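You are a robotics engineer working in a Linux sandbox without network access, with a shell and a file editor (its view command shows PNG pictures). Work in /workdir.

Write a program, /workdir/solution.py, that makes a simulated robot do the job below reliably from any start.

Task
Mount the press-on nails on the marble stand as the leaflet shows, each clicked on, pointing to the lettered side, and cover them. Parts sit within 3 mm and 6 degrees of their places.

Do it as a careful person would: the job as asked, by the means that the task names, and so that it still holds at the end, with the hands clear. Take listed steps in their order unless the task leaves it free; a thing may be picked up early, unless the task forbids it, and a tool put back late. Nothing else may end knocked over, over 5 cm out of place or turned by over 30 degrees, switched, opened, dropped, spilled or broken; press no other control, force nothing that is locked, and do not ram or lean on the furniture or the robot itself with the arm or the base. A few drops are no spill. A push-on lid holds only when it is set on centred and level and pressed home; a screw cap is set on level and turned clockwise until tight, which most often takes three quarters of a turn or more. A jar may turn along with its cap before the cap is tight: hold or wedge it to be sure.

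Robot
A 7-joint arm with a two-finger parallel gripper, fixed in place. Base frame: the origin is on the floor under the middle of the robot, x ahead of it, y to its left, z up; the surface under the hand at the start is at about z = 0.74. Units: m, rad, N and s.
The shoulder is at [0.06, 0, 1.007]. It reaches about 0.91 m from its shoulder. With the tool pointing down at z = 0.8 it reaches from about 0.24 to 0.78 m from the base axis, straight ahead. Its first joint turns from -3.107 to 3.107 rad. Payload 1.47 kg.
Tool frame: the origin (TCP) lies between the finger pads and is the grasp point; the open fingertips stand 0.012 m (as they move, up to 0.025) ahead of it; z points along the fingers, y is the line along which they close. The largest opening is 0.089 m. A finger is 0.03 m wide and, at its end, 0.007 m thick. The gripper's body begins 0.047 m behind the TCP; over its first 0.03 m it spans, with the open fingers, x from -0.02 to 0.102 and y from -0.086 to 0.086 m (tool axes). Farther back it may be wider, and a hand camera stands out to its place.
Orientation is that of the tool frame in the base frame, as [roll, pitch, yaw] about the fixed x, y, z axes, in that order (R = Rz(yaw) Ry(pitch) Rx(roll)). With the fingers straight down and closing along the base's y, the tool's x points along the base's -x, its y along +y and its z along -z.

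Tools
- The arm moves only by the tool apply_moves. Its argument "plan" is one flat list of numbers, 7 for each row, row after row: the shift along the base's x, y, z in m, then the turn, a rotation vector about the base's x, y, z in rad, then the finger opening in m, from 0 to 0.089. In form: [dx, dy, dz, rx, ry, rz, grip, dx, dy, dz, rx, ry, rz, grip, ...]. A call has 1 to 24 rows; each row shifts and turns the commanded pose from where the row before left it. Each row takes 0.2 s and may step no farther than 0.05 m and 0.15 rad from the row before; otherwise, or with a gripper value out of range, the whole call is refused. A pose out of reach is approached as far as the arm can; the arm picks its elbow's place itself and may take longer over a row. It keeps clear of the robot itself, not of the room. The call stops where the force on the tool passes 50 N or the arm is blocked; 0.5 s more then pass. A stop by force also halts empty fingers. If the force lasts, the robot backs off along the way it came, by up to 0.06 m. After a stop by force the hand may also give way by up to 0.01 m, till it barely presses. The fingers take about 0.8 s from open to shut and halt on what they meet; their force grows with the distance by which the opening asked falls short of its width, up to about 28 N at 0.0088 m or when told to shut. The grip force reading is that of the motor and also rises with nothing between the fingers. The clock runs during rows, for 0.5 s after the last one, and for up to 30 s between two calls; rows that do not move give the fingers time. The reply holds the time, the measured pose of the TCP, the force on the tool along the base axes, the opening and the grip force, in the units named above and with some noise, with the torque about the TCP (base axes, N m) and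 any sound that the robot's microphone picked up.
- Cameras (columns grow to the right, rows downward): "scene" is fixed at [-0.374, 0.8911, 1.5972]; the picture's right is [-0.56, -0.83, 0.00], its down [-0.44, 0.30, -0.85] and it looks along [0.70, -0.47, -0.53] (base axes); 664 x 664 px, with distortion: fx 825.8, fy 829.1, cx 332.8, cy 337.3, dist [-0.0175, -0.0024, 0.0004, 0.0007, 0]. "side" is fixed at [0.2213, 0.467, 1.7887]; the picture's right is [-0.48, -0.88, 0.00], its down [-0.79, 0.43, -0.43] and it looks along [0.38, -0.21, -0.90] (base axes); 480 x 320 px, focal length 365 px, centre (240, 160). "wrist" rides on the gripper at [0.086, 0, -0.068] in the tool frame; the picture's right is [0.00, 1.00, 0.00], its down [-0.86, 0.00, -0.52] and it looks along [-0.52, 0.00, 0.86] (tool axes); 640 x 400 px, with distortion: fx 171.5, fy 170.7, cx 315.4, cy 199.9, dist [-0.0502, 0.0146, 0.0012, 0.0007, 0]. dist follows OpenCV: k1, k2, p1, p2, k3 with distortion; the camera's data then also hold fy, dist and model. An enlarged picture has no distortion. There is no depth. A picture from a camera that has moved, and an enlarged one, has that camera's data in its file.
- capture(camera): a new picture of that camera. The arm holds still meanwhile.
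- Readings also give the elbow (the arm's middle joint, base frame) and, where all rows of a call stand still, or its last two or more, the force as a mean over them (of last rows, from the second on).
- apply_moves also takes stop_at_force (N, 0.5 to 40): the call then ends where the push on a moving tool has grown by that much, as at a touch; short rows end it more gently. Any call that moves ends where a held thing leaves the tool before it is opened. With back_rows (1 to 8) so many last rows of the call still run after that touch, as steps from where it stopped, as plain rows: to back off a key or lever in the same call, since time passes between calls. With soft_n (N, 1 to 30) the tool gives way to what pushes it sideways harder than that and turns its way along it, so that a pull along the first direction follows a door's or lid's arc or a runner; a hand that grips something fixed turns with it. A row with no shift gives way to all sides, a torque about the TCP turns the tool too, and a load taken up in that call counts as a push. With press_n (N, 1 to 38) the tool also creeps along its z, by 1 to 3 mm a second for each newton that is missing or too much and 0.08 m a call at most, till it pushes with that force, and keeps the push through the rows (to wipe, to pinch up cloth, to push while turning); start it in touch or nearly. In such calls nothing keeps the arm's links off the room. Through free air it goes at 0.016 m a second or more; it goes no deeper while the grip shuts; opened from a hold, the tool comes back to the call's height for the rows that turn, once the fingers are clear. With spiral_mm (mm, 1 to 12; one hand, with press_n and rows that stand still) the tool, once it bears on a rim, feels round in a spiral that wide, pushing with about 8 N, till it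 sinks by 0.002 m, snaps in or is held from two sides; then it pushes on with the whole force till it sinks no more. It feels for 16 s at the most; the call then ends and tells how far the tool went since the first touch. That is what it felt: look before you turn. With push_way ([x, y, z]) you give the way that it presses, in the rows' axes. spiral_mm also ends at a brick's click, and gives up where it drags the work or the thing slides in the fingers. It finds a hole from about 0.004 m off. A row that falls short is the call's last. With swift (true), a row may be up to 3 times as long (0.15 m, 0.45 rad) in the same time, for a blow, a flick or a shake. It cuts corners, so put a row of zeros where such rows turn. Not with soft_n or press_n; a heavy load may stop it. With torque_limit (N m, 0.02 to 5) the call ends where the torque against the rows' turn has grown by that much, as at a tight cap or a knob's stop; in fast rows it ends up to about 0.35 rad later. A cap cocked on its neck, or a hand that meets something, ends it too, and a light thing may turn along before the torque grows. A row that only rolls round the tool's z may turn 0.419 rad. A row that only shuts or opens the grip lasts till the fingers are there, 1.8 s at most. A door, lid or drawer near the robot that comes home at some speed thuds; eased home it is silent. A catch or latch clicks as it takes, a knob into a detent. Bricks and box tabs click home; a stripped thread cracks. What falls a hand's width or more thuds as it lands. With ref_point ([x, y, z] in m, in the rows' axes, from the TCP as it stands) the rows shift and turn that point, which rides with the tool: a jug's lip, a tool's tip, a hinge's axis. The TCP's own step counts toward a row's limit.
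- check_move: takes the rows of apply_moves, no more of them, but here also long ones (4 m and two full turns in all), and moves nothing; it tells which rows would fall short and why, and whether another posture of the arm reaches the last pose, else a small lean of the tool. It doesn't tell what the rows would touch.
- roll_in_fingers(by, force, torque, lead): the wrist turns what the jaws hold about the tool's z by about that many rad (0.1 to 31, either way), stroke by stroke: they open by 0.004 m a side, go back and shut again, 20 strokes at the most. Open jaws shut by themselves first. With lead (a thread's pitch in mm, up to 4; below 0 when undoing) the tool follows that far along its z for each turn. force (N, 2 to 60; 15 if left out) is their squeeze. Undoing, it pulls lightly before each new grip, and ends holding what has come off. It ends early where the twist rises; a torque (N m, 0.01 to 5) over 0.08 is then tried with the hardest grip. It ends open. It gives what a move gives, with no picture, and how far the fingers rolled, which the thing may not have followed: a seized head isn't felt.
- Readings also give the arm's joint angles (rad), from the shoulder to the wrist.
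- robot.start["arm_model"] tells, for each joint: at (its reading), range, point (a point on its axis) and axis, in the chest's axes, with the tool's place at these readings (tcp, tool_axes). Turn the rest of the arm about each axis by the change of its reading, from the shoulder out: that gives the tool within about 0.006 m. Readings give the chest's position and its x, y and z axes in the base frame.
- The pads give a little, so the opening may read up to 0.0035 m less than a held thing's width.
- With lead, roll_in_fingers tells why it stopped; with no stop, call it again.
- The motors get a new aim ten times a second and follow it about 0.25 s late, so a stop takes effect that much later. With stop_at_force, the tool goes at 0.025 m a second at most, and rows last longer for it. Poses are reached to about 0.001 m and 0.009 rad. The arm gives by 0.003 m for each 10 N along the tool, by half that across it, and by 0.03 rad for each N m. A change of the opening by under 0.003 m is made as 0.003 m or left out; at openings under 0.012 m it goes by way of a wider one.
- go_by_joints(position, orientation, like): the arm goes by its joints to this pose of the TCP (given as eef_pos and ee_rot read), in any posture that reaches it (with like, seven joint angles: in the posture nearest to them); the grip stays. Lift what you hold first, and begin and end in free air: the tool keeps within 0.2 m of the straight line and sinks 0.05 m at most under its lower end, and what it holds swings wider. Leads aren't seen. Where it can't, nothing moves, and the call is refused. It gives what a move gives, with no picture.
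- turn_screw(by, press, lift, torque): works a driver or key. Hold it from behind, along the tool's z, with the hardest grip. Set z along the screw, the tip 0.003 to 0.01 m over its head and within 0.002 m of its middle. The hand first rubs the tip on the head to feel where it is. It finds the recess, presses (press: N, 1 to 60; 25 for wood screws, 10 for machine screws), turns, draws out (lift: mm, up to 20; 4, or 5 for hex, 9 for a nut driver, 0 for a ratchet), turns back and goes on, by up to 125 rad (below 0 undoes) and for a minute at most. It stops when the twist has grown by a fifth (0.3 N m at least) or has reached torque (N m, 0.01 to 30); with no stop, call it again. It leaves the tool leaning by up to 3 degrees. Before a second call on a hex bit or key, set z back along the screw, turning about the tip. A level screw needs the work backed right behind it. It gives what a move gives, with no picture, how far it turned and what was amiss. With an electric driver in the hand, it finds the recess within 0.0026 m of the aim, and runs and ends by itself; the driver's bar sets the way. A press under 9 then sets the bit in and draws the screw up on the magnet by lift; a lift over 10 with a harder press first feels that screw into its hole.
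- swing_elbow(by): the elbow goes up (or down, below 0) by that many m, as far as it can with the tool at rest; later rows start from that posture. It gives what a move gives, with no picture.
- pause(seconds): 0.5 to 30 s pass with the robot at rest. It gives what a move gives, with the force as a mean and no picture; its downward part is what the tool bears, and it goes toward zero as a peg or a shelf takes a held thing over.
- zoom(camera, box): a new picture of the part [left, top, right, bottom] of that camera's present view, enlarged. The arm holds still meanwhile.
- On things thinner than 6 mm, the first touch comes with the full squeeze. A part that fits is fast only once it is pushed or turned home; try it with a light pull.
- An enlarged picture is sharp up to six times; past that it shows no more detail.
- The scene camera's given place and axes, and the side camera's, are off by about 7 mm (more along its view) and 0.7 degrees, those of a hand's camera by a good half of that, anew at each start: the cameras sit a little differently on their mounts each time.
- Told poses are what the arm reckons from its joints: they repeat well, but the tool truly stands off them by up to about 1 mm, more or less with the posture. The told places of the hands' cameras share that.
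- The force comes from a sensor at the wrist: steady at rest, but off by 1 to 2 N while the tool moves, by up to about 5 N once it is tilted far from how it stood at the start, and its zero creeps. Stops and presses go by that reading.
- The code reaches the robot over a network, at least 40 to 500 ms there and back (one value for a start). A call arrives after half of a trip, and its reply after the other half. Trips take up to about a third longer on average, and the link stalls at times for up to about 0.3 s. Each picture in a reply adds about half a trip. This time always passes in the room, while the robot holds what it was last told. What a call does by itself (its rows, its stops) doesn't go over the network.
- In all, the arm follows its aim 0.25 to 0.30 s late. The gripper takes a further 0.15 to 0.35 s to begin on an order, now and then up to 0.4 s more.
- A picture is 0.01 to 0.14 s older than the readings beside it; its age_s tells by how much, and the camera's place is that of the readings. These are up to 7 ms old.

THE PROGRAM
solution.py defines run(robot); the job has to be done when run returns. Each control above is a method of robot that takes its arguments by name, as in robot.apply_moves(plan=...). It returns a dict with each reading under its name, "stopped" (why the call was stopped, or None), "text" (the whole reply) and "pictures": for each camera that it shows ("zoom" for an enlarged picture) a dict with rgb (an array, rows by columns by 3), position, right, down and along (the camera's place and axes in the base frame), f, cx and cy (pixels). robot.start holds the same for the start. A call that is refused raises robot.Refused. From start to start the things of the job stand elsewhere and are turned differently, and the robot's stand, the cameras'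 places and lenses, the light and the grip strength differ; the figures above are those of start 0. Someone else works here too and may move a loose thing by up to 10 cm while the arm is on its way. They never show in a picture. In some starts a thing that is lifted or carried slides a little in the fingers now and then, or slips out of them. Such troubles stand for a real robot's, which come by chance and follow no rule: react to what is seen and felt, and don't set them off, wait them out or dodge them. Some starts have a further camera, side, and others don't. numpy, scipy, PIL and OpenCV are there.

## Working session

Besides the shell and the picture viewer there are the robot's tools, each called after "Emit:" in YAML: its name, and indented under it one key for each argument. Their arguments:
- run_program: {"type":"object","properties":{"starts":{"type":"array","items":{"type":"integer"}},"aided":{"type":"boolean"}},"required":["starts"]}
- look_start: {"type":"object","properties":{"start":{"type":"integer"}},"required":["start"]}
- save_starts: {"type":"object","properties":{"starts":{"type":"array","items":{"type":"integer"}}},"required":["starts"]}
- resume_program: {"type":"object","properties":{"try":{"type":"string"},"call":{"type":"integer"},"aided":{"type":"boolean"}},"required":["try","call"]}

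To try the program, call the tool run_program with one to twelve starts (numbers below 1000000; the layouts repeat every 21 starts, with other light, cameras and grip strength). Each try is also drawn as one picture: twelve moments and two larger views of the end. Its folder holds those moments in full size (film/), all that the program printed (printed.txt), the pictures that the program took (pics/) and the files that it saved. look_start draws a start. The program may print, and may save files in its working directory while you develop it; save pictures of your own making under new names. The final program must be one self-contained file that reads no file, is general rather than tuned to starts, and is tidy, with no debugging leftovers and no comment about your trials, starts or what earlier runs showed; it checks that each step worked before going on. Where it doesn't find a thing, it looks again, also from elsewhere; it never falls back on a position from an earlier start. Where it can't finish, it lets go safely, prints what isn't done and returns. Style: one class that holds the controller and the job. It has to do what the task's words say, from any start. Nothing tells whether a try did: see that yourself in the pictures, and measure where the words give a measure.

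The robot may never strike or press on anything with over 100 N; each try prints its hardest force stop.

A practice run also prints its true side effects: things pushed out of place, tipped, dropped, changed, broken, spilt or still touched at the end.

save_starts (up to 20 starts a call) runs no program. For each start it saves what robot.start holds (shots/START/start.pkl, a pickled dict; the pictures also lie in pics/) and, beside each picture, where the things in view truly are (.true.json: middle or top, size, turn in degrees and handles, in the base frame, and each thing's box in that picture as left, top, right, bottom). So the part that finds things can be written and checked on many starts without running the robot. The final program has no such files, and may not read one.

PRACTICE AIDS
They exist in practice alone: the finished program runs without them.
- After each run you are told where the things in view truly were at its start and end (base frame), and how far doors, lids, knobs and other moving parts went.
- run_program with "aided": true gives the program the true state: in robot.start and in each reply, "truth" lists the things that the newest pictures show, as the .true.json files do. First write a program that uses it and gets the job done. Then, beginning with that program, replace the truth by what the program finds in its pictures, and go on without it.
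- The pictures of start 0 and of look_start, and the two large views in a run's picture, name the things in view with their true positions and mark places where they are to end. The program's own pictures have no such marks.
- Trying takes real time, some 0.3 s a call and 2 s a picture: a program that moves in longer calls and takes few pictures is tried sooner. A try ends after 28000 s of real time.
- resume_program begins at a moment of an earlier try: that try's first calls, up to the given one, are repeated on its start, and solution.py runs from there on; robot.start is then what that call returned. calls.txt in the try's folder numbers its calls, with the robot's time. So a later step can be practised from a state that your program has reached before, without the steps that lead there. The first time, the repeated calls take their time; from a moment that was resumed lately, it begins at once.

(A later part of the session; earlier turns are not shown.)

```bash
cd /workdir; ls; cat build.sh; cat src/a_head.py; cat src/b_motion.py
```

```text
_m.py
_s.py
build.sh
cal.pkl
crop.py
data.py
dbg.py
devlib.py
dump.py
e.py
e0.py
e1.py
f1.py
f2.py
f3.py
lg.sh
m.png
mk.sh
mont.py
off.py
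pics
res.pkl
runs
sb.sh
shots
solution.py
src
src_v0
src_v1
st.pkl
start0
t1.py
t10.py
t2.py
t3.py
t4.py
t5.py
t6.py
t7.py
t8.py
t9.py
u1.py
u10.py
u11.py
u2.py
u3.py
u4.py
u5.py
u6.py
u7.py
u8.py
u9.py
x1.npy
x2.npy
#!/bin/sh
cd /workdir; cat src/a_head.py > _s.py; echo >> _s.py
cat src/b_motion.py src/c_camera.py src/d_vision.py src/e_survey.py src/f_grasp.py src/g_find.py src/h_job.py >> _s.py
if [ "$1" = dev ]; then cat _s.py src/dev_log.py $2 > solution.py; else cp _s.py solution.py; fi
python3 -c "import solution"; wc -l solution.py
"""Mounts five press-on nails on their marble stand and covers them.

Every part is located by fitting its known outline to enlarged pictures of the
hand camera.  Parts that lie tipped over or cannot be taken from straight above
are first stood up in front of the stand.  Units are m, rad and N; shapes are
written in mm.
"""
from collections import Counter
from dataclasses import dataclass
from itertools import product
from types import SimpleNamespace as Record

import cv2
import numpy as np
from scipy.spatial.transform import Rotation

MM = 0.001
DEG = np.pi / 180
UP = np.array([0.0, 0.0, 1.0])

# Nails in the leaflet's order, thumb to little finger: length and width.
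NAILS = {"red": (33, 15.8), "pink": (30, 13), "white": (32, 14), "purple": (30, 12.8), "blue": (26, 12)}
# Cross-sections of a shell: place along it, half width, arch (as shares) and ridge height.
SHELL = [(-.42, .22, .05, 15.8), (-.38, .36, .15, 15.7), (-.28, .495, .3, 16.2), (-.12, .5, .3, 16.6),
         (.04, .51, .31, 16.6), (.22, .45, .25, 16.3), (.38, .34, .14, 15.6), (.5, .2, .05, 14.9),
         (.58, .05, .01, 14.6)]
# Turned shapes as convex pieces of (radius, height).
SOCKET = [(5.85, 0), (6.25, .4), (6.25, 13.4)]
HOLDER = [[(9, 0), (9.85, .8), (9.85, 13.7), (6.1, 17.8)], [(6.1, 17.8), (6.1, 34)],
          [(8.1, 34), (8.85, 34.8), (8.85, 37.2), (8.1, 38)], [(3.25, 38), (3.25, 45), (2.25, 46)]]
KNOB = [(8, 66), (8, 84)]
MARBLE = (250, 80, 0, 20)
PLATE = (220, 48, 20, 27)
BOARD = (280, 90, 0, 8)
COVER = (228, 56, 0, 66)
LEAFLET = (420, 297, 63 * DEG)
# Roll and pitch, in degrees, at which things come to rest.
RESTS = {"holder": [(0, 0), (92, 0)], "cover": [(0, 0)]}
NAIL_RESTS = [(0, 0), (90, 0), (-90, 0), (132, 0), (-132, 0), (165, 0), (-165, 0), (0, -70), (0, 48)]
HOLE_PITCH = 44 * MM
SEATS = dict(zip(NAILS, range(-2, 3)), cover=0)
PEGS = [(55 * i, -12) for i in range(-2, 3)]
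# Heights on the stand, in mm: of the foot of a seated thing, and of the rim on which it stops when it is set off centre.
FITS = {"holder": (20, 27), "cover": (20, 27), **dict.fromkeys(NAILS, (58, 66))}
SKIN = 1.5 * MM
# How far the joints give (rad for each N m), and the hand itself along and about its axes (m for each N, rad for each N m).
JOINT_GIVE = np.repeat([1.2e-3, 1.85e-3], (4, 3))
HAND_GIVE = np.diag([0.15 * MM, 0.15 * MM, 0.3 * MM, 0.03, 0.03, 0.03])
WIDE_OPEN = 0.089
# Room between each open pad and a part, with its cost, and the leans that the hand can take just above a top.
ROOMS = ((6 * MM, 0.0), (3.5 * MM, 0.5), (2 * MM, 1.3))
LEANS = np.arange(-62, 39, 4) * DEG
# Colours as log(red / green) and log(blue / green), with the table top as the white balance's reference.
TABLE_TINT = np.array([0.91, 1.0, 0.935])
COLOURS = {"table": [(-.09, -.07), (-.09, .02)], "mat": [(-.25, .36), (-.14, .22), (-.05, .1)],
           "wood": [(.09, -.21), (.2, -.36)], "cloth": [(.14, .25)], "white": [(.035, -.03)],
           "holder": [(.03, -.47), (.22, -.58), (.35, -.9)], "red": [(.95, 0), (.7, -.2)], "pink": [(.4, .12)],
           "purple": [(.42, .58)], "blue": [(-.5, .44), (-.41, .35)], "dark": []}
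# How things show in a picture: colours, thinnest stripe (mm), least and most area (square mm), height (mm).
LOOKS = {"cover": (["holder", "wood"], 2, 100, 700, 75), "holder": (["holder"], 2, 50, 2500, 22),
         **{kind: ([kind], 1.5, 14, 700, 12) for kind in ("red", "purple", "pink", "blue")},
         "white": (["white"], 5, 50, 700, 10)}
MAP_STEP = 2 * MM
MAP_GRID = np.dstack(np.meshgrid(np.arange(0.1, 1.1, MAP_STEP), np.arange(-0.85, 0.85, MAP_STEP)))
CLASS = {name: index for index, name in enumerate(COLOURS)}


@dataclass(eq=False)
class Thing:
    """Something on the table: its origin is the middle of its foot, and a nail's x axis points to its tip."""
    kind: str
    name: str
    place: np.ndarray
    axes: np.ndarray
    share: float = 0.0
    lift: float = 0.0
    seat: int = None
    clicked: bool = False
    place_in_hand: np.ndarray = None
    axes_in_hand: np.ndarray = None


class Setback(Exception):
    """A step did not work and has to be tried afresh."""


def turn(vector):
    return Rotation.from_rotvec(vector).as_matrix()


def rotvec(matrix):
    return Rotation.from_matrix(matrix).as_rotvec()


def unit(vector):
    return vector / (np.linalg.norm(vector, axis=-1, keepdims=True) + 1e-12)


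def heading(vector):
    return np.arctan2(vector[1], vector[0])


def wrap(angle):
    return (angle + np.pi) % (2 * np.pi) - np.pi


def level(yaw):
    return np.array([np.cos(yaw), np.sin(yaw), 0.0])


def hand_axes(yaw, lean=0.0):
    """Fingers down, camera looking towards yaw; a positive lean lowers the camera's side."""
    return turn(yaw * UP) @ turn([0, -lean, 0]) @ np.diag([-1.0, 1.0, -1.0])


def fingertip(opening):
    """How far the fingertips stand ahead of the TCP."""
    return np.sqrt(0.055 ** 2 - ((opening - 0.017) / 2) ** 2) - 0.0299


def turned(profile, sides=40):
    angles = np.arange(sides) * 2 * np.pi / sides
    return np.array([[r * np.cos(a), r * np.sin(a), z] for r, z in profile for a in angles]) * MM


def cuboid(length, width, bottom, top):
    return np.array([[x * length, y * width, z] for x in (-.5, .5) for y in (-.5, .5) for z in (bottom, top)]) * MM


def shell(length, width):
    points = []
    for along, half, arch, ridge in SHELL:
        points += [[along * length, c * half * width, ridge - arch * width * c * c]
                   for c in (-1, -.75, -.4, 0, .4, .75, 1)]
        points += [[along * length, c * half * width, ridge - arch * width - .7] for c in (-.95, .95)]
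    return np.array(points) * MM


def sheet(length, height, slope):
    return cuboid(length, 1, 0, height) @ turn([np.pi / 2 - slope, 0, 0])


def colour_table():
    """The nearest colour for each pair of log ratios, in steps of 0.01 from -1.28 on."""
    grid = np.moveaxis(np.mgrid[-128:128, -128:128], 0, -1) / 100
    owners, tints = zip(*[(CLASS[name], tint) for name in COLOURS for tint in COLOURS[name]])
    return np.array(owners, np.uint8)[np.linalg.norm(grid[:, :, None] - tints, axis=-1).argmin(-1)]


def disc(diameter):
    return cv2.getStructuringElement(cv2.MORPH_ELLIPSE, (int(diameter) // 2 * 2 + 1,) * 2)


def paint(mask, pixels, value=1):
    """Fills the convex hull of some pixels."""
    hull = cv2.convexHull(np.clip(pixels, -30000, 30000).astype(np.float32))
    return cv2.fillConvexPoly(mask, np.round(hull * 16).astype(np.int32), value, shift=4)


def pose(kind, place, axes):
    return Thing(kind, f"{kind} nail" if kind in NAILS else kind, np.array(place, float), np.array(axes, float))


def tilt(thing):
    return np.arccos(np.clip(thing.axes[2, 2], -1, 1))


def corners(thing, pieces=None):
    """The points of each convex piece of a thing, in the base frame."""
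    return [piece @ thing.axes.T + thing.place for piece in pieces or SHAPES[thing.kind]]


def middle(thing):
    return thing.place + thing.axes[:, 2] * {"holder": 22, "cover": 75}.get(thing.kind, 10) * MM


NEAREST_COLOUR = colour_table()
SHAPES = {colour: [shell(*size), turned(SOCKET)] for colour, size in NAILS.items()}
SHAPES.update(holder=[turned(piece) for piece in HOLDER], stand=[cuboid(*PLATE)], board=[cuboid(*BOARD)],
              cover=[turned(KNOB, 8)], case=[cuboid(*COVER)], marble=[cuboid(*MARBLE)],
              leaflet=[sheet(*LEAFLET)], fingertips=[cuboid(1, 12.4, -8, 0) + (14.5 * MM, 0, fingertip(0))])


class NailDisplay:
    """The arm's controller and the job."""

    def __init__(self, robot):
        self.robot = robot
        start = robot.start
        model, chest = start["arm_model"], np.array(start["chest position"])
        self.arm = Record(at=np.array(model["at"]), points=np.array(model["point"]) + chest,
                          axes=unit(np.array(model["axis"])), tcp=np.array(model["tcp"]) + chest,
                          tool=Rotation.from_matrix(np.transpose(model["tool_axes"])).as_matrix(),
                          low=np.array(model["range"])[:, 0], high=np.array(model["range"])[:, 1])
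        self.shoulder = self.arm.points[0]
        self.grip = min(start["width"], WIDE_OPEN)
        self.held = None
        self.snapped = False
        self.task, self.failures = None, Counter()
        self.chance = np.random.default_rng(0)
        self.read(start)
        self.lens = start["pictures"]["wrist"]
        self.mount_place = self.axes.T @ (self.lens["position"] - self.tcp)
        self.mount_axes = self.axes.T @ self.camera_axes(self.lens)
        self.mount_error = np.zeros(6)
        self.balance = self.dim = self.table_top = None
        self.table, self.haze = 0.74, 0
        self.calibrated = self.stand_moved = False
        self.stand = self.cover = self.leaflet = self.last_seen = None
        self.parts, self.boards, self.clutter = [], [], []

    # ---- Kinematics and clearance

    def forward(self, joints):
        """Tool pose, joint points and joint axes for rows of joint angles."""
        arm = self.arm
        axes, shift = np.tile(np.eye(3), (len(joints), 1, 1)), np.zeros((len(joints), 3))
        points, directions = [], []
        for i in range(7):
            points.append(axes @ arm.points[i] + shift)
            directions.append(axes @ arm.axes[i])
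            axes = axes @ turn(np.outer(joints[:, i] - arm.at[i], arm.axes[i]))
            shift = points[-1] - axes @ arm.points[i]
        return axes @ arm.tcp + shift, axes @ arm.tool, np.stack(points, 1), np.stack(directions, 1)

    def inverse(self, tcp, axes, seeds, rounds=30):
        """Joint angles near the seeds for tool poses, and by how much they miss."""
        joints = np.array(seeds, float)
        low, high = self.arm.low + 0.1, self.arm.high - 0.1
        low[3], low[6], high[6] = 0.6, -9, 9
        for _ in range(rounds):
            at, now, points, directions = self.forward(joints)
            miss = np.c_[tcp - at, 0.25 * rotvec(axes @ now.transpose(0, 2, 1))]
            jacobian = np.concatenate([np.cross(directions, at[:, None] - points), 0.25 * directions], 2)
            normal = jacobian.transpose(0, 2, 1) @ jacobian + 3e-4 * np.eye(6)
            step = (jacobian @ np.linalg.solve(normal, miss[..., None]))[..., 0]
            joints = np.clip(joints + step / np.maximum(1, np.abs(step).max(1, keepdims=True) / 0.35), low, high)
        return joints, np.linalg.norm(miss, axis=1)

    def compliance(self):
        """How the tool shifts and turns under the force and the torque that it bears."""
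        tcp, axes, points, directions = (part[0] for part in self.forward(self.joints[None]))
        jacobian, both = np.c_[np.cross(directions, tcp - points), directions].T, np.kron(np.eye(2), axes)
        return (jacobian * JOINT_GIVE) @ jacobian.T + both @ HAND_GIVE @ both.T

    def postures(self, tcp, axes):
        """The best posture for each tool pose and its cost, which is infinite where there is none."""
        swings = (-1.3, -0.7, 0, 0.7, 1.3)
        count = len(swings) + 1
        seeds = np.array([row for p in tcp for row in [self.joints] + [
            [heading(p - self.shoulder) + 1.2 * k, -0.1 - 0.5 * abs(k), -0.9 * k, 1.9, -0.5 * k, 1.4, 0]
            for k in swings]])
        tcp, axes = np.repeat(tcp, count, 0), np.repeat(axes, count, 0)
        rest = self.forward(seeds)[1].transpose(0, 2, 1) @ axes
        seeds[:, 6] += np.arctan2(rest[:, 1, 0] - rest[:, 0, 1], rest[:, 0, 0] + rest[:, 1, 1])
        joints, miss = self.inverse(tcp, axes, seeds)
        joints[:, 6] = wrap(joints[:, 6])
        elbow = self.forward(joints)[2][:, 3, 2]
        margin = np.minimum(joints - self.arm.low, self.arm.high - joints).min(1)
        gap = self.arm_clearance(joints, self.solids())
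        cost = (0.15 * np.abs(joints - self.joints).sum(1) + 10 * np.maximum(0, 0.45 - margin)
                + 3 * np.maximum(0, 1.0 - joints[:, 3]) + 3 * np.maximum(0, 0.5 - np.abs(joints[:, 5]))
                + 6 * np.maximum(0, self.shoulder[2] + 0.17 - elbow) + 60 * np.maximum(0, 0.03 - gap))
        cost[(miss > 1 * MM) | (margin < 0.2) | (gap < 5 * MM)] = np.inf
        best = cost.reshape(-1, count).argmin(1) + np.arange(0, len(cost), count)
        return joints[best], cost[best]

    @staticmethod
    def solid(thing, length, width, bottom, top, rounding=0, offset=(0, 0)):
        """A box with rounded upright edges that rides with a thing."""
        centre = thing.place + thing.axes @ np.array([*offset, (bottom + top) / 2]) * MM
        return Record(axes=thing.axes, centre=centre, rounding=rounding * MM,
                      half=np.array([length, width, top - bottom]) * MM / 2)

    def scenery(self):
        """The tall things that have no part in the job."""
        if self.leaflet is None:
            return []
        sloping = pose("leaflet", self.leaflet.place, self.leaflet.axes @ turn([LEAFLET[2] - np.pi / 2, 0, 0]))
        return self.clutter + [self.solid(sloping, LEAFLET[0] + 6, 170, -60, LEAFLET[1] + 3, offset=(0, 83))]

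    def floors(self):
        """What parts may rest on, with the tops set low, since fingertips work close above them."""
        boxes = [(pose("table", self.table * UP, np.eye(3)), (5000, 5000, 0, self.haze))]
        boxes += [(board, BOARD) for board in self.boards]
        boxes += [(self.stand, box) for box in (MARBLE, PLATE) if self.stand]
        return [self.solid(thing, *box[:2], -500, box[3] - SKIN / MM) for thing, box in boxes]

    def obstacles(self, without=None):
        """What the hand must not brush."""
        found = self.scenery()
        nails = [part.place for part in self.parts if part.kind in NAILS and part.seat is None]
        if nails and self.boards:
            board = min(self.boards, key=lambda board: np.linalg.norm(nails - board.place, axis=1).min())
            found += [self.solid(board, 6.5, 6.5, 0, 15, 3.2, peg) for peg in PEGS]
        for thing in self.things():
            if thing is without or thing is self.held:
                continue
            if thing.kind == "cover":
                found += [self.solid(thing, *COVER), self.solid(thing, 16, 16, 66, 84, 8)]
            elif thing.kind == "holder":
                found += [self.solid(thing, 20, 20, 0, 38, 10), self.solid(thing, 7, 7, 38, 46, 3.5)]
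            else:
                length, width = NAILS[thing.kind]
                found += [self.solid(thing, 13, 13, 0, 14, 6.5),
                          self.solid(thing, length, width, 11, 17, 5, (0.08 * length, 0))]
        return found

    def solids(self, without=None):
        return self.floors() + self.obstacles(without)

    def things(self):
        return self.parts + [self.cover] * bool(self.cover)

    def floor(self, points):
        """The height of what lies under points."""
        height = np.full(points.shape[:-1], self.table)
        for solid in self.floors()[1:]:
            over = (np.abs((points - solid.centre) @ solid.axes) < solid.half - MM)[..., :2].all(-1)
            height[over] = np.maximum(height[over], solid.centre[2] + solid.half[2] + SKIN)
        return height

    @staticmethod
    def distance(points, solids):
        """Signed distance from each point to the nearest solid."""
        nearest = np.full(points.shape[:-1], 1.0)
        flat = points.reshape(-1, 3)
        middle = flat.mean(0)
        spread = np.linalg.norm(flat - middle, axis=1).max()
        for solid in solids:
            if np.linalg.norm(solid.centre - middle) > spread + np.linalg.norm(solid.half) + 0.12:
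                continue
            x, y, z = np.moveaxis(np.abs((points - solid.centre) @ solid.axes) - solid.half, -1, 0)
            x, y = x + solid.rounding, y + solid.rounding
            side = np.hypot(np.maximum(x, 0), np.maximum(y, 0)) + np.minimum(np.maximum(x, y), 0) - solid.rounding
            nearest = np.minimum(nearest, np.hypot(np.maximum(side, 0), np.maximum(z, 0))
                                 + np.minimum(np.maximum(side, z), 0))
        return nearest

    @staticmethod
    def hand_balls(opening):
        """Balls (x, y, z, radius in the tool frame) that cover the fingers, the body and the camera."""
        half, tip = opening / 2 / MM, fingertip(opening) / MM
        balls = []
        for side in (-1, 1):
            balls += [(x, side * (half + y), tip, 0) for x in np.linspace(-15, 15, 9) for y in (0, 3.5, 7)]
            balls += [(x, side * (half + 3.5), tip - z, 3.5) for x in (-12, 12) for z in range(5, 40, 6)]
            balls += [(x, side * (half + 9), tip - z, 4.5) for x in (-4, 4) for z in (12, 20, 28)]
            balls += [(0, side * (half + y), tip - z, r) for y, z, r in ((7, 42, 13), (23, 54, 13), (38, 65, 13))]
        balls += [(0, y, z, r) for y in (-26, 0, 26) for z, r in ((-68, 30), (-95, 34), (-125, 39))]
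        balls += [(-41, y, z, 17) for y in (-9, 9) for z in (-89, -107)]
        balls += [(91, 0, -78, 23), (68, 0, -96, 13), (48, 0, -110, 13), (0, 0, -170, 58)]
        return np.array(balls) * MM

    def hand_clearance(self, tcp, axes, opening, solids, load=None):
        """The least gap round the hand, and round the points that it carries, for each tool pose."""
        balls = self.hand_balls(opening)
        if load is not None:
            balls = np.vstack([balls, np.c_[load, np.zeros(len(load))]])
        points = balls[:, :3] @ axes.transpose(0, 2, 1) + tcp[:, None]
        return (self.distance(points, solids) - balls[:, 3]).min(1)

    def arm_clearance(self, joints, solids):
        """The least gap round the forearm and the wrist for each posture."""
        tcp, axes, points, _ = self.forward(joints)
        balls = [points[:, 3] + (points[:, 4] - points[:, 3]) * share for share in np.linspace(0, 1, 7)]
        balls += [tcp - axes[:, :, 2] * back for back in (0.21, 0.25)]
        return (self.distance(np.stack(balls, 1), solids) - 0.062).min(1)

    def load(self):
        """Points on the held thing, in the tool frame."""
        thing = self.held
        if thing is None:
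            return None
        if thing.kind == "cover":
            points = np.array([[x, y, z] for x in np.linspace(-114, 114, 20) for y in (-28, 28) for z in (0, 66)]) * MM
        else:
            points = np.vstack(SHAPES[thing.kind])[::3]
        return points @ thing.axes_in_hand.T + thing.place_in_hand

    # ---- Motion

    def read(self, reply):
        self.tcp = np.array(reply["eef_pos"], float)
        self.axes = Rotation.from_euler("xyz", reply["ee_rot"]).as_matrix()
        self.joints = np.array(reply["joint angles"], float)
        self.width = reply["width"]
        self.wrench = np.r_[reply["ft_force"], reply["moment"]]
        self.stopped = reply["stopped"]
        self.snapped |= any(sound in str(reply.get("heard")) for sound in ("snap", "click"))
        thing = self.held
        if thing is not None:
            thing.axes, thing.place = self.axes @ thing.axes_in_hand, self.tcp + self.axes @ thing.place_in_hand
            if self.width < 5 * MM:
                raise self.lose(thing, "slipped out of the fingers")

    def settle(self):
        self.read(self.robot.pause(seconds=0.5))

    def rows(self, shift, twist=(0, 0, 0), count=1, **options):
        """Shifts and turns the commanded pose in equal rows; tells whether they all ran."""
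        row = [float(value) for value in (*np.divide(shift, count), *np.divide(twist, count), self.grip)]
        for done in range(0, count, 24):
            self.read(self.robot.apply_moves(plan=row * min(24, count - done), **options))
            if self.stopped:
                return False
        return True

    def move(self, tcp, axes=None, step=0.02, **options):
        """Goes in a straight line; tells whether it got there without a stop."""
        shift = tcp - self.tcp
        twist = np.zeros(3) if axes is None else rotvec(axes @ self.axes.T)
        count = int(np.ceil(max(np.linalg.norm(shift) / step, np.linalg.norm(twist) / 0.1, 1)))
        return self.rows(shift, twist, count, **options)

        self.grip = float(np.clip(opening, 0, WIDE_OPEN))
        self.rows((0, 0, 0))

    def reach(self, tcp, axes=None, within=0.6 * MM):
        """Goes a short way in free air and takes out what the joints' friction leaves over."""
        for _ in range(3):
            if not self.move(tcp, axes, stop_at_force=6) and np.linalg.norm(tcp - self.tcp) > 3 * MM:
                raise Setback("the hand met something on its way")
            self.settle()
            if np.linalg.norm((tcp - self.tcp) * (1, 1, 0.5)) < within:
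                break

    def rise(self, height):
        self.move(self.tcp + height * UP, step=0.012)

    def stand_clear(self, opening):
        """Rises as far as the fingers need to move freely, and sets them."""
        spots = self.tcp + np.arange(0, 0.2, 0.01)[:, None] * UP
        axes, solids = np.array([self.axes] * len(spots)), self.solids()
        gap = np.min([self.hand_clearance(spots, axes, span, solids) for span in np.linspace(self.width, opening, 4)], 0)
        self.move(spots[np.minimum(gap, 0.012).argmax()], step=0.012)
        self.set_grip(opening)

    def feel_down(self, depth, force=2.5, step=MM):
        """Goes straight down till the hand meets something; tells whether it did."""
        goal, met = self.tcp[2] - depth, None
        while self.tcp[2] > goal + 0.3 * MM:
            if self.move(np.r_[self.tcp[:2], goal], step=step, stop_at_force=force):
                self.settle()
                return False
            self.settle()
            if met is not None and met - self.tcp[2] < 0.6 * MM:
                break
            met = self.tcp[2]
        return True

    def route(self, tcp, axes, joints, height, inward):
        """Postures that lead to a pose: up to a height, across (bowed towards the base) and down."""
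        start, end = self.tcp.copy(), np.array(tcp)
        start[2], end[2] = max(start[2], height), max(end[2], height)
        change = np.abs(joints - self.joints)
        hops = int(np.ceil(max(change[:6].max() / 0.5, change[6] / 1.5, np.linalg.norm(end - start) / 0.15,
                               3 if inward else 1)))
        share = np.linspace(0, 1, hops + 1)[:, None]
        seeds = self.joints + share * (joints - self.joints)
        seeds[:, 6] = np.clip(seeds[:, 6], self.arm.low[6] + 0.3, self.arm.high[6] - 0.3)
        places = start + share * (end - start)
        places[:, :2] -= inward * np.sin(np.pi * share) * unit(places[:, :2] - self.shoulder[:2])
        radial = places[:, :2] - self.shoulder[:2]
        places[1:-1, :2] += (unit(radial) * np.maximum(0, 0.27 - np.linalg.norm(radial, axis=1))[:, None])[1:-1]
        path = self.inverse(places, self.forward(seeds)[1], seeds, 15)[0]
        return np.vstack([self.joints, path, joints])

    def route_clearance(self, path, solids):
        """The least gap along a route, less what its two ends lack of a comfortable one."""
        fine = np.vstack([np.linspace(a, b, 7) for a, b in zip(path, path[1:])])
        tcp, axes = self.forward(fine)[:2]
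        gap = np.minimum(self.hand_clearance(tcp, axes, self.grip if self.held is None else self.width, solids,
                                             self.load()), self.arm_clearance(fine, solids))
        wanted = np.full(len(gap), 0.018)
        wanted[:7], wanted[-7:] = min(0.018, gap[0] - 2 * MM), min(0.018, gap[-1] - 2 * MM)
        if np.any(path[1:-1, 6] > self.arm.high[6] - 0.04) or np.any(path[1:-1, 6] < self.arm.low[6] + 0.04):
            return -1.0
        return (gap - wanted).min()

    def travel(self, tcp, axes, joints=None):
        """Goes to a pose in free air by the lowest clear route."""
        if joints is None:
            found, cost = self.postures(tcp[None], axes[None])
            if not np.isfinite(cost[0]):
                raise Setback("a pose is out of reach")
            joints = found[0]
        solids = self.solids()
        lowest = min(self.tcp[2], tcp[2])
        routes = (self.route(tcp, axes, joints, lowest + rise, inward)
                  for rise in (0, 0.02, 0.04, 0.06, 0.09, 0.13, 0.18, 0.25) for inward in (0, 0.1))
        path = next((path for path in routes if self.route_clearance(path, solids) >= 0), None)
        if path is None:
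            raise Setback("no clear route was found")
        places, turns = self.forward(path)[:2]
        places[-1], turns[-1] = tcp, axes
        for i in range(1, len(path)):
            if i < len(path) - 1 and min(np.abs(path[i] - ends).max() for ends in (self.joints, joints)) < 0.03:
                continue
            self.hop(places[i], turns[i], path[i])

    def hop(self, tcp, axes, joints):
        try:
            self.read(self.robot.go_by_joints(
                position=tcp.tolist(), orientation=Rotation.from_matrix(axes).as_euler("xyz").tolist(),
                like=np.clip(joints, self.arm.low, self.arm.high).tolist()))
        except self.robot.Refused:
            self.move(tcp, axes)
        if self.stopped or np.linalg.norm(tcp - self.tcp) > 0.015:
            raise Setback("the arm was held up on its way")
```

```bash
cd /workdir; cat src/c_camera.py src/d_vision.py
```

```text
    # ---- Pictures

    @staticmethod
    def camera_axes(picture):
        return Rotation.from_matrix(np.transpose([picture[key] for key in ("right", "down", "along")])).as_matrix()

    def picture(self, target, reach):
        """An enlarged picture of the hand camera that shows this much above and below a point."""
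        lens = self.lens
        height, width = lens["rgb"].shape[:2]
        seen = (self.axes @ self.mount_axes).T @ (target - self.tcp - self.axes @ self.mount_place)
        ray = seen[:2] / max(seen[2], 0.02)
        k1, k2 = lens.get("dist", (0, 0))[:2]
        centre = ray * (1 + k1 * (ray @ ray) + k2 * (ray @ ray) ** 2) * lens["f"] + (lens["cx"], lens["cy"])
        half = np.clip(lens["f"] * reach / max(seen[2], 0.02), height / 12, height / 2) * np.array([width / height, 1])
        centre = np.clip(centre, half, (width, height) - half)
        box = [int(round(value)) for value in (*(centre - half), *(centre + half))]
        shot = self.robot.zoom(camera="wrist", box=box)["pictures"]["zoom"]
        return self.view(shot, self.tcp, self.axes, self.width)

    def view(self, shot, tcp, axes, opening):
        rgb = np.asarray(shot["rgb"], np.float32)
        return Record(rgb=rgb, soft=cv2.GaussianBlur(np.sqrt(rgb), (0, 0), 1.0), f=shot["f"],
                      centre=np.array([shot["cx"], shot["cy"]]), place=np.array(shot["position"], float),
                      axes=self.camera_axes(shot), tcp=tcp, tool=axes, opening=opening, classes=None)

    def eye(self, view, error=None):
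        """Where the camera truly stood."""
        error = self.mount_error if error is None else error
        return view.place + view.axes @ error[:3], view.axes @ cv2.Rodrigues(error[3:])[0]

    def project(self, view, points, error=None):
        place, axes = self.eye(view, error)
        seen = (points - place) @ axes
        return seen[..., :2] / np.maximum(seen[..., 2:], 0.01) * view.f + view.centre

    def ground_point(self, view, pixels, height):
        """Where the rays through pixels meet a level plane."""
        place, axes = self.eye(view)
        flat = (np.asarray(pixels, float) - view.centre) / view.f
        rays = np.concatenate([flat, np.ones_like(flat[..., :1])], -1) @ axes.T
        return place + rays * (height - place[2]) / np.minimum(rays[..., 2:], -0.05)

    def camera_pose(self, target, yaw, slant, distance, above=0.0):
        """The tool pose that sees a point at a slant from the vertical, so far above the picture's middle."""
        pitch = np.arctan2(-self.mount_axes[0, 2], self.mount_axes[2, 2])
        axes = hand_axes(yaw, slant + above - pitch)
        sight = level(yaw) * np.sin(slant) - UP * np.cos(slant)
        return target - distance * sight - axes @ self.mount_place, axes

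    def face(self, target, distance, slants=(30, 45), yaws=None, above=0.0):
        """Brings the camera to a clear view of a point."""
        yaws = np.arange(0, 360, 20) * DEG if yaws is None else yaws
        choices = [(yaw, slant * DEG, far, 0.4 * rank + 12 * (far - distance)) for yaw in yaws
                   for rank, slant in enumerate(slants) for far in (distance, distance + 0.04, distance + 0.09)]
        tcp, axes = map(np.array, zip(*(self.camera_pose(target, *choice[:3], above) for choice in choices)))
        eyes = tcp + axes @ self.mount_place
        sight = target + unit(eyes - target)[:, None] * np.arange(0.012, 0.12, 0.006)[:, None]
        hidden = np.maximum(0, 0.008 - self.distance(sight, self.solids()[1:])).max(1)
        cost = np.array([choice[3] for choice in choices]) + 300 * hidden
        clear = np.flatnonzero(self.hand_clearance(tcp, axes, self.grip, self.solids()) > 0.02)
        if len(clear):
            joints, effort = self.postures(tcp[clear], axes[clear])
            total = cost[clear] + effort
            if np.isfinite(total.min()):
                best = total.argmin()
                self.travel(tcp[clear[best]], axes[clear[best]], joints[best])
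                self.settle()
                return
        raise Setback("no clear view was found")

    def sidestep(self):
        """Shifts the camera for the second picture of a pair."""
        spots = self.tcp + np.array([0.06 * side * self.axes[:, 1] + rise * UP for rise in (0.01, 0.05) for side in (1, -1)])
        axes, solids = np.array([self.axes] * len(spots)), self.solids()
        joints, miss = self.inverse(spots, axes, [self.joints] * len(spots))
        gap = np.minimum(self.hand_clearance(spots, axes, self.grip, solids), self.arm_clearance(joints, solids))
        free = (gap > 0.012) & (miss < MM)
        if not free.any():
            raise Setback("there was no room for a second picture")
        self.move(spots[free.argmax()])
        self.settle()

    def tiles(self):
        """Overlapping pictures of all the table that is in reach, from other places after a search in vain."""
        side = 1 if self.tcp[1] >= 0 else -1
        for radius, slant, yaw in [(0.68, 30, a) for a in (44, 15, -15, -44)] + [(0.37, 8, a) for a in (-40, 0, 40)]:
            if self.failures["search"]:
                radius, slant, yaw = np.array([radius, slant, 1.25 * yaw]) + self.chance.uniform(-1, 1, 3) * (0.06, 8, 12)
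            yaw *= side * DEG
            target = np.r_[self.shoulder[:2], self.table] + radius * level(yaw)
            try:
                self.face(target, 0.36 / np.cos(slant * DEG), (slant,), yaw + np.array([0, -10, 10]) * DEG, 20 * DEG)
            except Setback as setback:
                print(f"A view is left out: {setback}.")
            yield self.picture(target, 0.18)


    # ---- Colours

    def set_balance(self, views):
        """Takes the pale green table top as the reference for colour and brightness."""
        pixels = np.vstack([view.rgb[::6, ::6].reshape(-1, 3) for view in views]) + 1
        tint = np.log(pixels[:, [0, 2]] / pixels[:, 1:2])
        greenish = (tint.sum(1) < -0.06) & (tint[:, 0] < 0.05) & (tint[:, 1] < 0.1)
        table = pixels[np.linalg.norm(tint - np.median(tint[greenish], 0), axis=1) < 0.04]
        self.balance = (TABLE_TINT / np.median(table / table[:, 1:2], 0)).astype(np.float32)
        self.dim = 0.5 * np.median(table[:, 1])

    def classes(self, view):
        """The colour class of each pixel."""
        if view.classes is None:
            rgb = cv2.GaussianBlur(view.rgb * self.balance, (0, 0), 1.0)
            tone = np.log(rgb + 8)
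            red, blue = (np.clip(100 * (tone[..., i] - tone[..., 1]) + 128.5, 0, 255).astype(np.uint8) for i in (0, 2))
            view.classes = NEAREST_COLOUR[red, blue]
            view.classes[(view.classes == CLASS["white"]) & (rgb[..., 1] < self.dim)] = CLASS["dark"]
        return view.classes

    def coloured(self, view, colours):
        return np.isin(self.classes(view), [CLASS[name] for name in colours])

    def silhouette(self, view, pieces):
        mask = np.zeros(view.rgb.shape[:2], np.uint8)
        place, axes = self.eye(view)
        for piece in pieces:
            depth = (piece - place) @ axes[:, 2] - 0.03
            front, back = piece[depth > 0, None], piece[None, depth <= 0]
            share = depth[depth > 0, None] / (depth[depth > 0, None] - depth[None, depth <= 0])
            if len(front):
                paint(mask, self.project(view, np.vstack([front[:, 0], *(front + (back - front) * share[..., None])])))
        return mask

    @staticmethod
    def fingers(view):
        half, tip = view.opening / 2 / MM, fingertip(view.opening) / MM
        shape = np.array([(x, half + y, tip + z) for x in (-16, 16)
                          for y, z in ((0, 1), (9, 1), (0, -40), (24, -40), (52, -70))]) * MM
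        return [(shape * (1, side, 1)) @ view.tool.T + view.tcp for side in (-1, 1)]

    def known(self, without=None):
        return [thing for thing in self.things() + [self.leaflet] if thing is not without]

    def sightings(self, view):
        """Patches that have the colour and the size of a part and do not belong to a known thing."""
        place, axes = self.eye(view)
        centre = self.ground_point(view, np.array(view.rgb.shape[1::-1]) / 2, self.table)
        scale = view.f * MM / ((centre - place) @ axes[:, 2])
        taken = [piece for thing in self.known() for piece in corners(thing)]
        taken = self.silhouette(view, self.fingers(view)) | cv2.dilate(self.silhouette(view, taken), disc(3 * scale))
        found = []
        for kind, (colours, thin, least, most, height) in LOOKS.items():
            mask = (self.coloured(view, colours) & (taken == 0)).astype(np.uint8)
            if kind == "white":
                mask[self.pale_ground(view, scale) > 0] = 0
            mask = cv2.morphologyEx(cv2.morphologyEx(mask, cv2.MORPH_OPEN, disc(thin * scale)),
                                    cv2.MORPH_CLOSE, disc(5 * scale))
            _, _, stats, centres = cv2.connectedComponentsWithStats(mask)
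            for area, pixel in zip(stats[1:, cv2.CC_STAT_AREA], centres[1:]):
                point = self.ground_point(view, pixel, self.table + height * MM)
                area = area * ((point - place) @ axes[:, 2] / view.f / MM) ** 2
                fringe = kind in NAILS and any(other.kind in NAILS and other.kind != kind and other.area > 0.1 * area
                                               and np.linalg.norm(other.place - point) < 0.018 for other in found)
                if least < area < most and not fringe and self.on_table(point) > 0.012 \
                        and self.distance(point, self.scenery()) > -0.005:
                    found.append(Record(kind=kind, place=point, eye=place, ray=unit(point - place), area=area))
        return found

    def pale_ground(self, view, scale):
        """Where the marble or a glare on the cover could be taken for something white."""
        stand = self.stand
        mask = self.silhouette(view, corners(stand, [cuboid(*MARBLE), cuboid(*PLATE)]))
        mask[self.silhouette(view, corners(stand, [cuboid(*PLATE[:2], PLATE[3], PLATE[3])])) > 0] = 0
        hole = turned([(10.5, PLATE[3])])
        mask |= self.silhouette(view, corners(stand, [hole + (i * HOLE_PITCH, 0, 0) for i in range(-2, 3)]))
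        if self.cover:
            mask |= self.silhouette(view, corners(self.cover, [cuboid(*COVER[:2], COVER[3], COVER[3])]))
        return cv2.dilate(mask, disc(6 * scale))

    def on_table(self, point):
        """How far inside the table's edge a point lies."""
        return cv2.pointPolygonTest(self.table_top, (float(point[0]), float(point[1])), True)

    # ---- Outlines

    def outline(self, view, thing):
        """Points on a thing's outline in a picture, their pixels and the outline's normals there."""
        place, axes = self.eye(view)
        hulls = []
        for piece in corners(thing):
            pixels = self.project(view, piece)
            order = cv2.convexHull(pixels.astype(np.float32), returnPoints=False)[:, 0]
            sides = np.roll(pixels[order], -1, 0) - pixels[order]
            hulls.append((piece[order], pixels[order], sides, unit(sides[:, ::-1] * (1, -1))))
        towards = thing.axes[:, 2] * np.sign((place - thing.place) @ thing.axes[:, 2])
        found = []
        for points, pixels, sides, normals in hulls:
            lengths = np.linalg.norm(sides, axis=1)
            marks = np.r_[0, np.cumsum(lengths)]
            along = np.arange(1.5, marks[-1], 3)
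            i = np.searchsorted(marks, along) - 1
            j, share, depth = (i + 1) % len(points), (along - marks[i]) / lengths[i], (points - place) @ axes[:, 2]
            spots = pixels[i] + sides[i] * share[:, None]
            share = share * depth[i] / (share * depth[i] + (1 - share) * depth[j])
            points = points[i] + (points[j] - points[i]) * share[:, None]
            free = np.ones(len(i), bool)
            for piece, (_, others, _, outward) in zip(corners(thing), hulls):
                outside = ((spots + 2 * normals[i]) @ outward.T - (others * outward).sum(1)).max(1) > 0
                free &= outside | (points @ towards > (piece @ towards).max() + 2.5 * MM)
            found.append(np.c_[points, spots, normals[i]][free])
        found = np.vstack(found)
        found = found[((found[:, 3:5] > 8) & (found[:, 3:5] < np.array(view.rgb.shape[1::-1]) - 8)).all(1)]
        behind = self.silhouette(view, self.fingers(view))[found[:, 4].astype(int), found[:, 3].astype(int)] > 0
        between = np.abs((found[:, :3] - view.tcp) @ view.tool[:, 1]) < view.opening / 2 + MM
        if thing.kind == "fingertips":
            between[:] = True
        return np.split(found[~behind | between], [3, 5], 1)

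    @staticmethod
    def edges(view, pixels, normals, reach, faintest):
        """How far along each normal the best edge lies, and whether there is one."""
        steps = np.arange(-reach, reach + 1)
        path = (pixels[:, None] + steps[:, None] * normals[:, None]).astype(np.float32)
        slope = np.gradient(cv2.remap(view.soft, path[..., 0], path[..., 1], cv2.INTER_LINEAR,
                                      borderMode=cv2.BORDER_REPLICATE), axis=1)
        grey = slope.mean(2, keepdims=True)
        strength = np.sqrt((grey ** 2).sum(2) + 6 * ((slope - grey) ** 2).sum(2))
        best = (strength * np.exp(-0.5 * (steps / (0.8 * reach)) ** 2))[:, 1:-1].argmax(1) + 1
        before, peak, after = (strength[np.arange(len(best)), best + k] for k in (-1, 0, 1))
        fine = np.clip(0.5 * (before - after) / np.minimum(before - 2 * peak + after, -1e-6), -1, 1)
        return steps[best] + fine, (peak > faintest) & (peak >= np.maximum(before, after))

    def fit(self, thing, views, play, reaches=(12, 8, 5, 4), frame=np.eye(3), calibrate=False, faintest=0.08):
        """Moves a thing till its outline lies on edges; returns the share of the outline that does.

        play is how far it may be off: three shifts in mm and three turns in degrees, along the frame's axes.
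        """
        play = np.r_[np.multiply(play[:3], MM), np.multiply(play[3:], DEG), calibrate * np.repeat([4 * MM, DEG], 3)]
        gone = np.zeros(12)
        for reach in reaches:
            rows, misses, total = [np.zeros((0, 12))], [np.zeros(0)], 0
            for view in views:
                points, pixels, normals = self.outline(view, thing)
                if len(points):
                    offsets, seen = self.edges(view, pixels, normals, reach, faintest)
                    place, axes = self.eye(view)
                    pull = np.c_[normals * view.f, -((pixels - view.centre) * normals).sum(1)] @ axes.T
                    pull /= ((points - place) @ axes[:, 2])[:, None]
                    rows.append(np.c_[pull @ frame, np.cross(points - thing.place, pull) @ frame,
                                      -pull @ view.axes, -np.cross(points - place, pull) @ axes][seen] * play)
                    misses.append(offsets[seen])
                    total += len(points)
            rows, misses, step = np.vstack(rows), np.concatenate(misses), np.zeros(12)
            for softness in (reach / 2, reach / 3, reach / 4, reach / 5):
                weights = 0.15 / (1 + ((misses - rows @ step) / softness) ** 2)
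                step = np.linalg.solve(rows.T @ (rows * weights[:, None]) + np.eye(12), rows.T @ (weights * misses) - gone)
            gone += step
            thing.place = thing.place + frame @ (step * play)[:3]
            thing.axes = turn(frame @ (step * play)[3:6]) @ thing.axes
            self.mount_error = self.mount_error + (step * play)[6:]
        return (np.abs(misses - rows @ step) < 1.5).sum() / max(total, 40)

    def likeness(self, view, thing, evidence):
        """A map of how well a thing's colours match a picture, by the pixel at which its middle is set."""
        shrink, masks = evidence
        half = 40
        origin = self.project(view, middle(thing))
        stencil = np.zeros((2 * half + 1, 2 * half + 1, 2), np.float32)
        layers = [((self.project(view, piece) - origin) * shrink + half, (0, 1) if thing.kind in NAILS and i else (2, 0))
                  for i, piece in enumerate(corners(thing))]
        for pixels, value in layers[::-1 if (self.eye(view)[0] - thing.place) @ thing.axes[:, 2] > 0 else 1]:
            paint(stencil, pixels, value)
        return cv2.matchTemplate(cv2.copyMakeBorder(masks, *[half] * 4, cv2.BORDER_CONSTANT), stencil, cv2.TM_CCORR)

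    def recognise(self, kind, near, views, known=(), attitude=None):
        """The pose of a thing that pictures show near a point, with the share of its outline that they bear out.

        Where its attitude is given, so is its height, and one picture is enough.
        """
        if attitude is None:
            attitudes = [Rotation.from_euler("xyz", (roll, pitch, yaw), degrees=True).as_matrix()
                         for roll, pitch in RESTS.get(kind, NAIL_RESTS)
                         for yaw in (range(0, 360, 15) if kind in NAILS or roll else (0,))]
            grid, play = np.mgrid[-18:19:1.5, -18:19:1.5, -24:25:2], (6, 6, 6, 20, 20, 20)
        else:
            attitudes, grid, play = [attitude], np.mgrid[-12:13:0.75, -12:13:0.75, :1], (6, 6, 0, 0, 0, 10)
        grid = grid.reshape(3, -1).T * MM + near
        grid = grid[grid[:, 2] > self.table]
        windows, guides = [], []
        for view in views:
            place, axes = self.eye(view)
            shrink = 1.5 / MM * ((near - place) @ axes[:, 2]) / view.f
            corner = self.project(view, near) * shrink - 72
            masks = np.dstack([self.coloured(view, colours) for colours in (LOOKS[kind][0], ["white"])])
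            masks[self.silhouette(view, [piece for thing in known for piece in corners(thing)]) > 0] = False
            guide = masks[..., 0] | (masks[..., 1] & (kind in NAILS))
            guide = cv2.morphologyEx(guide.astype(np.float32), cv2.MORPH_CLOSE, disc(2 / shrink))
            guides.append(Record(**{**vars(view), "soft": np.dstack([cv2.GaussianBlur(3 * guide, (0, 0), 2)] * 3)}))
            masks = cv2.warpAffine(masks - np.float32(0.4), np.c_[np.eye(2) * shrink, -corner], (144, 144))
            windows.append((view, (shrink, masks), corner))

        def scores(thing, points):
            total = 0
            for view, evidence, corner in windows:
                at = np.clip(self.project(view, points) * evidence[0] - corner + 0.5, 0, 143).astype(int)
                total = total + self.likeness(view, thing, evidence)[at[:, 1], at[:, 0]]
            return total

        guesses = []
        for axes in attitudes:
            guess = pose(kind, near, axes)
            guess.place += near - middle(guess)
            found = scores(guess, grid)
            guess.place, guess.score = guess.place + grid[found.argmax()] - near, found.max()
            guesses.append(guess)
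        guesses = [pose(kind, guess.place, guess.axes) for guess in sorted(guesses, key=lambda guess: -guess.score)[:5]
                   for _ in range(2)]
        for rank, guess in enumerate(guesses):
            if rank % 2 == 0:
                self.fit(guess, guides, play, (24, 16, 10))
            guess.share = self.fit(guess, views, play, (14, 10, 8, 6, 5, 4)[2 - 2 * (rank % 2):])
            guess.score = scores(guess, middle(guess)[None])[0]
        most = max(1.0, *(guess.score for guess in guesses))
        return max(guesses, key=lambda guess: guess.share + guess.score / most)

    def face_cover(self, cover, views):
        """Turns the cover about its knob till its faint edges match; returns the share that does."""
        def support(yaw):
            case, strengths = pose("case", cover.place, turn((yaw - 90) * DEG * UP)), [[]]
            for view in views:
                _, pixels, normals = self.outline(view, case)
                if len(pixels):
                    offsets, seen = self.edges(view, pixels, normals, 4, 0.04)
                    strengths.append(seen & (np.abs(offsets) < 2))
            return np.concatenate(strengths).sum()

        case = pose("case", cover.place, turn((max(range(-90, 90), key=support) - 90) * DEG * UP))
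        share = self.fit(case, views, (0.5, 0.5, 0, 0, 0, 2), (5, 4, 4), faintest=0.04)
        cover.axes = case.axes
        return share
```

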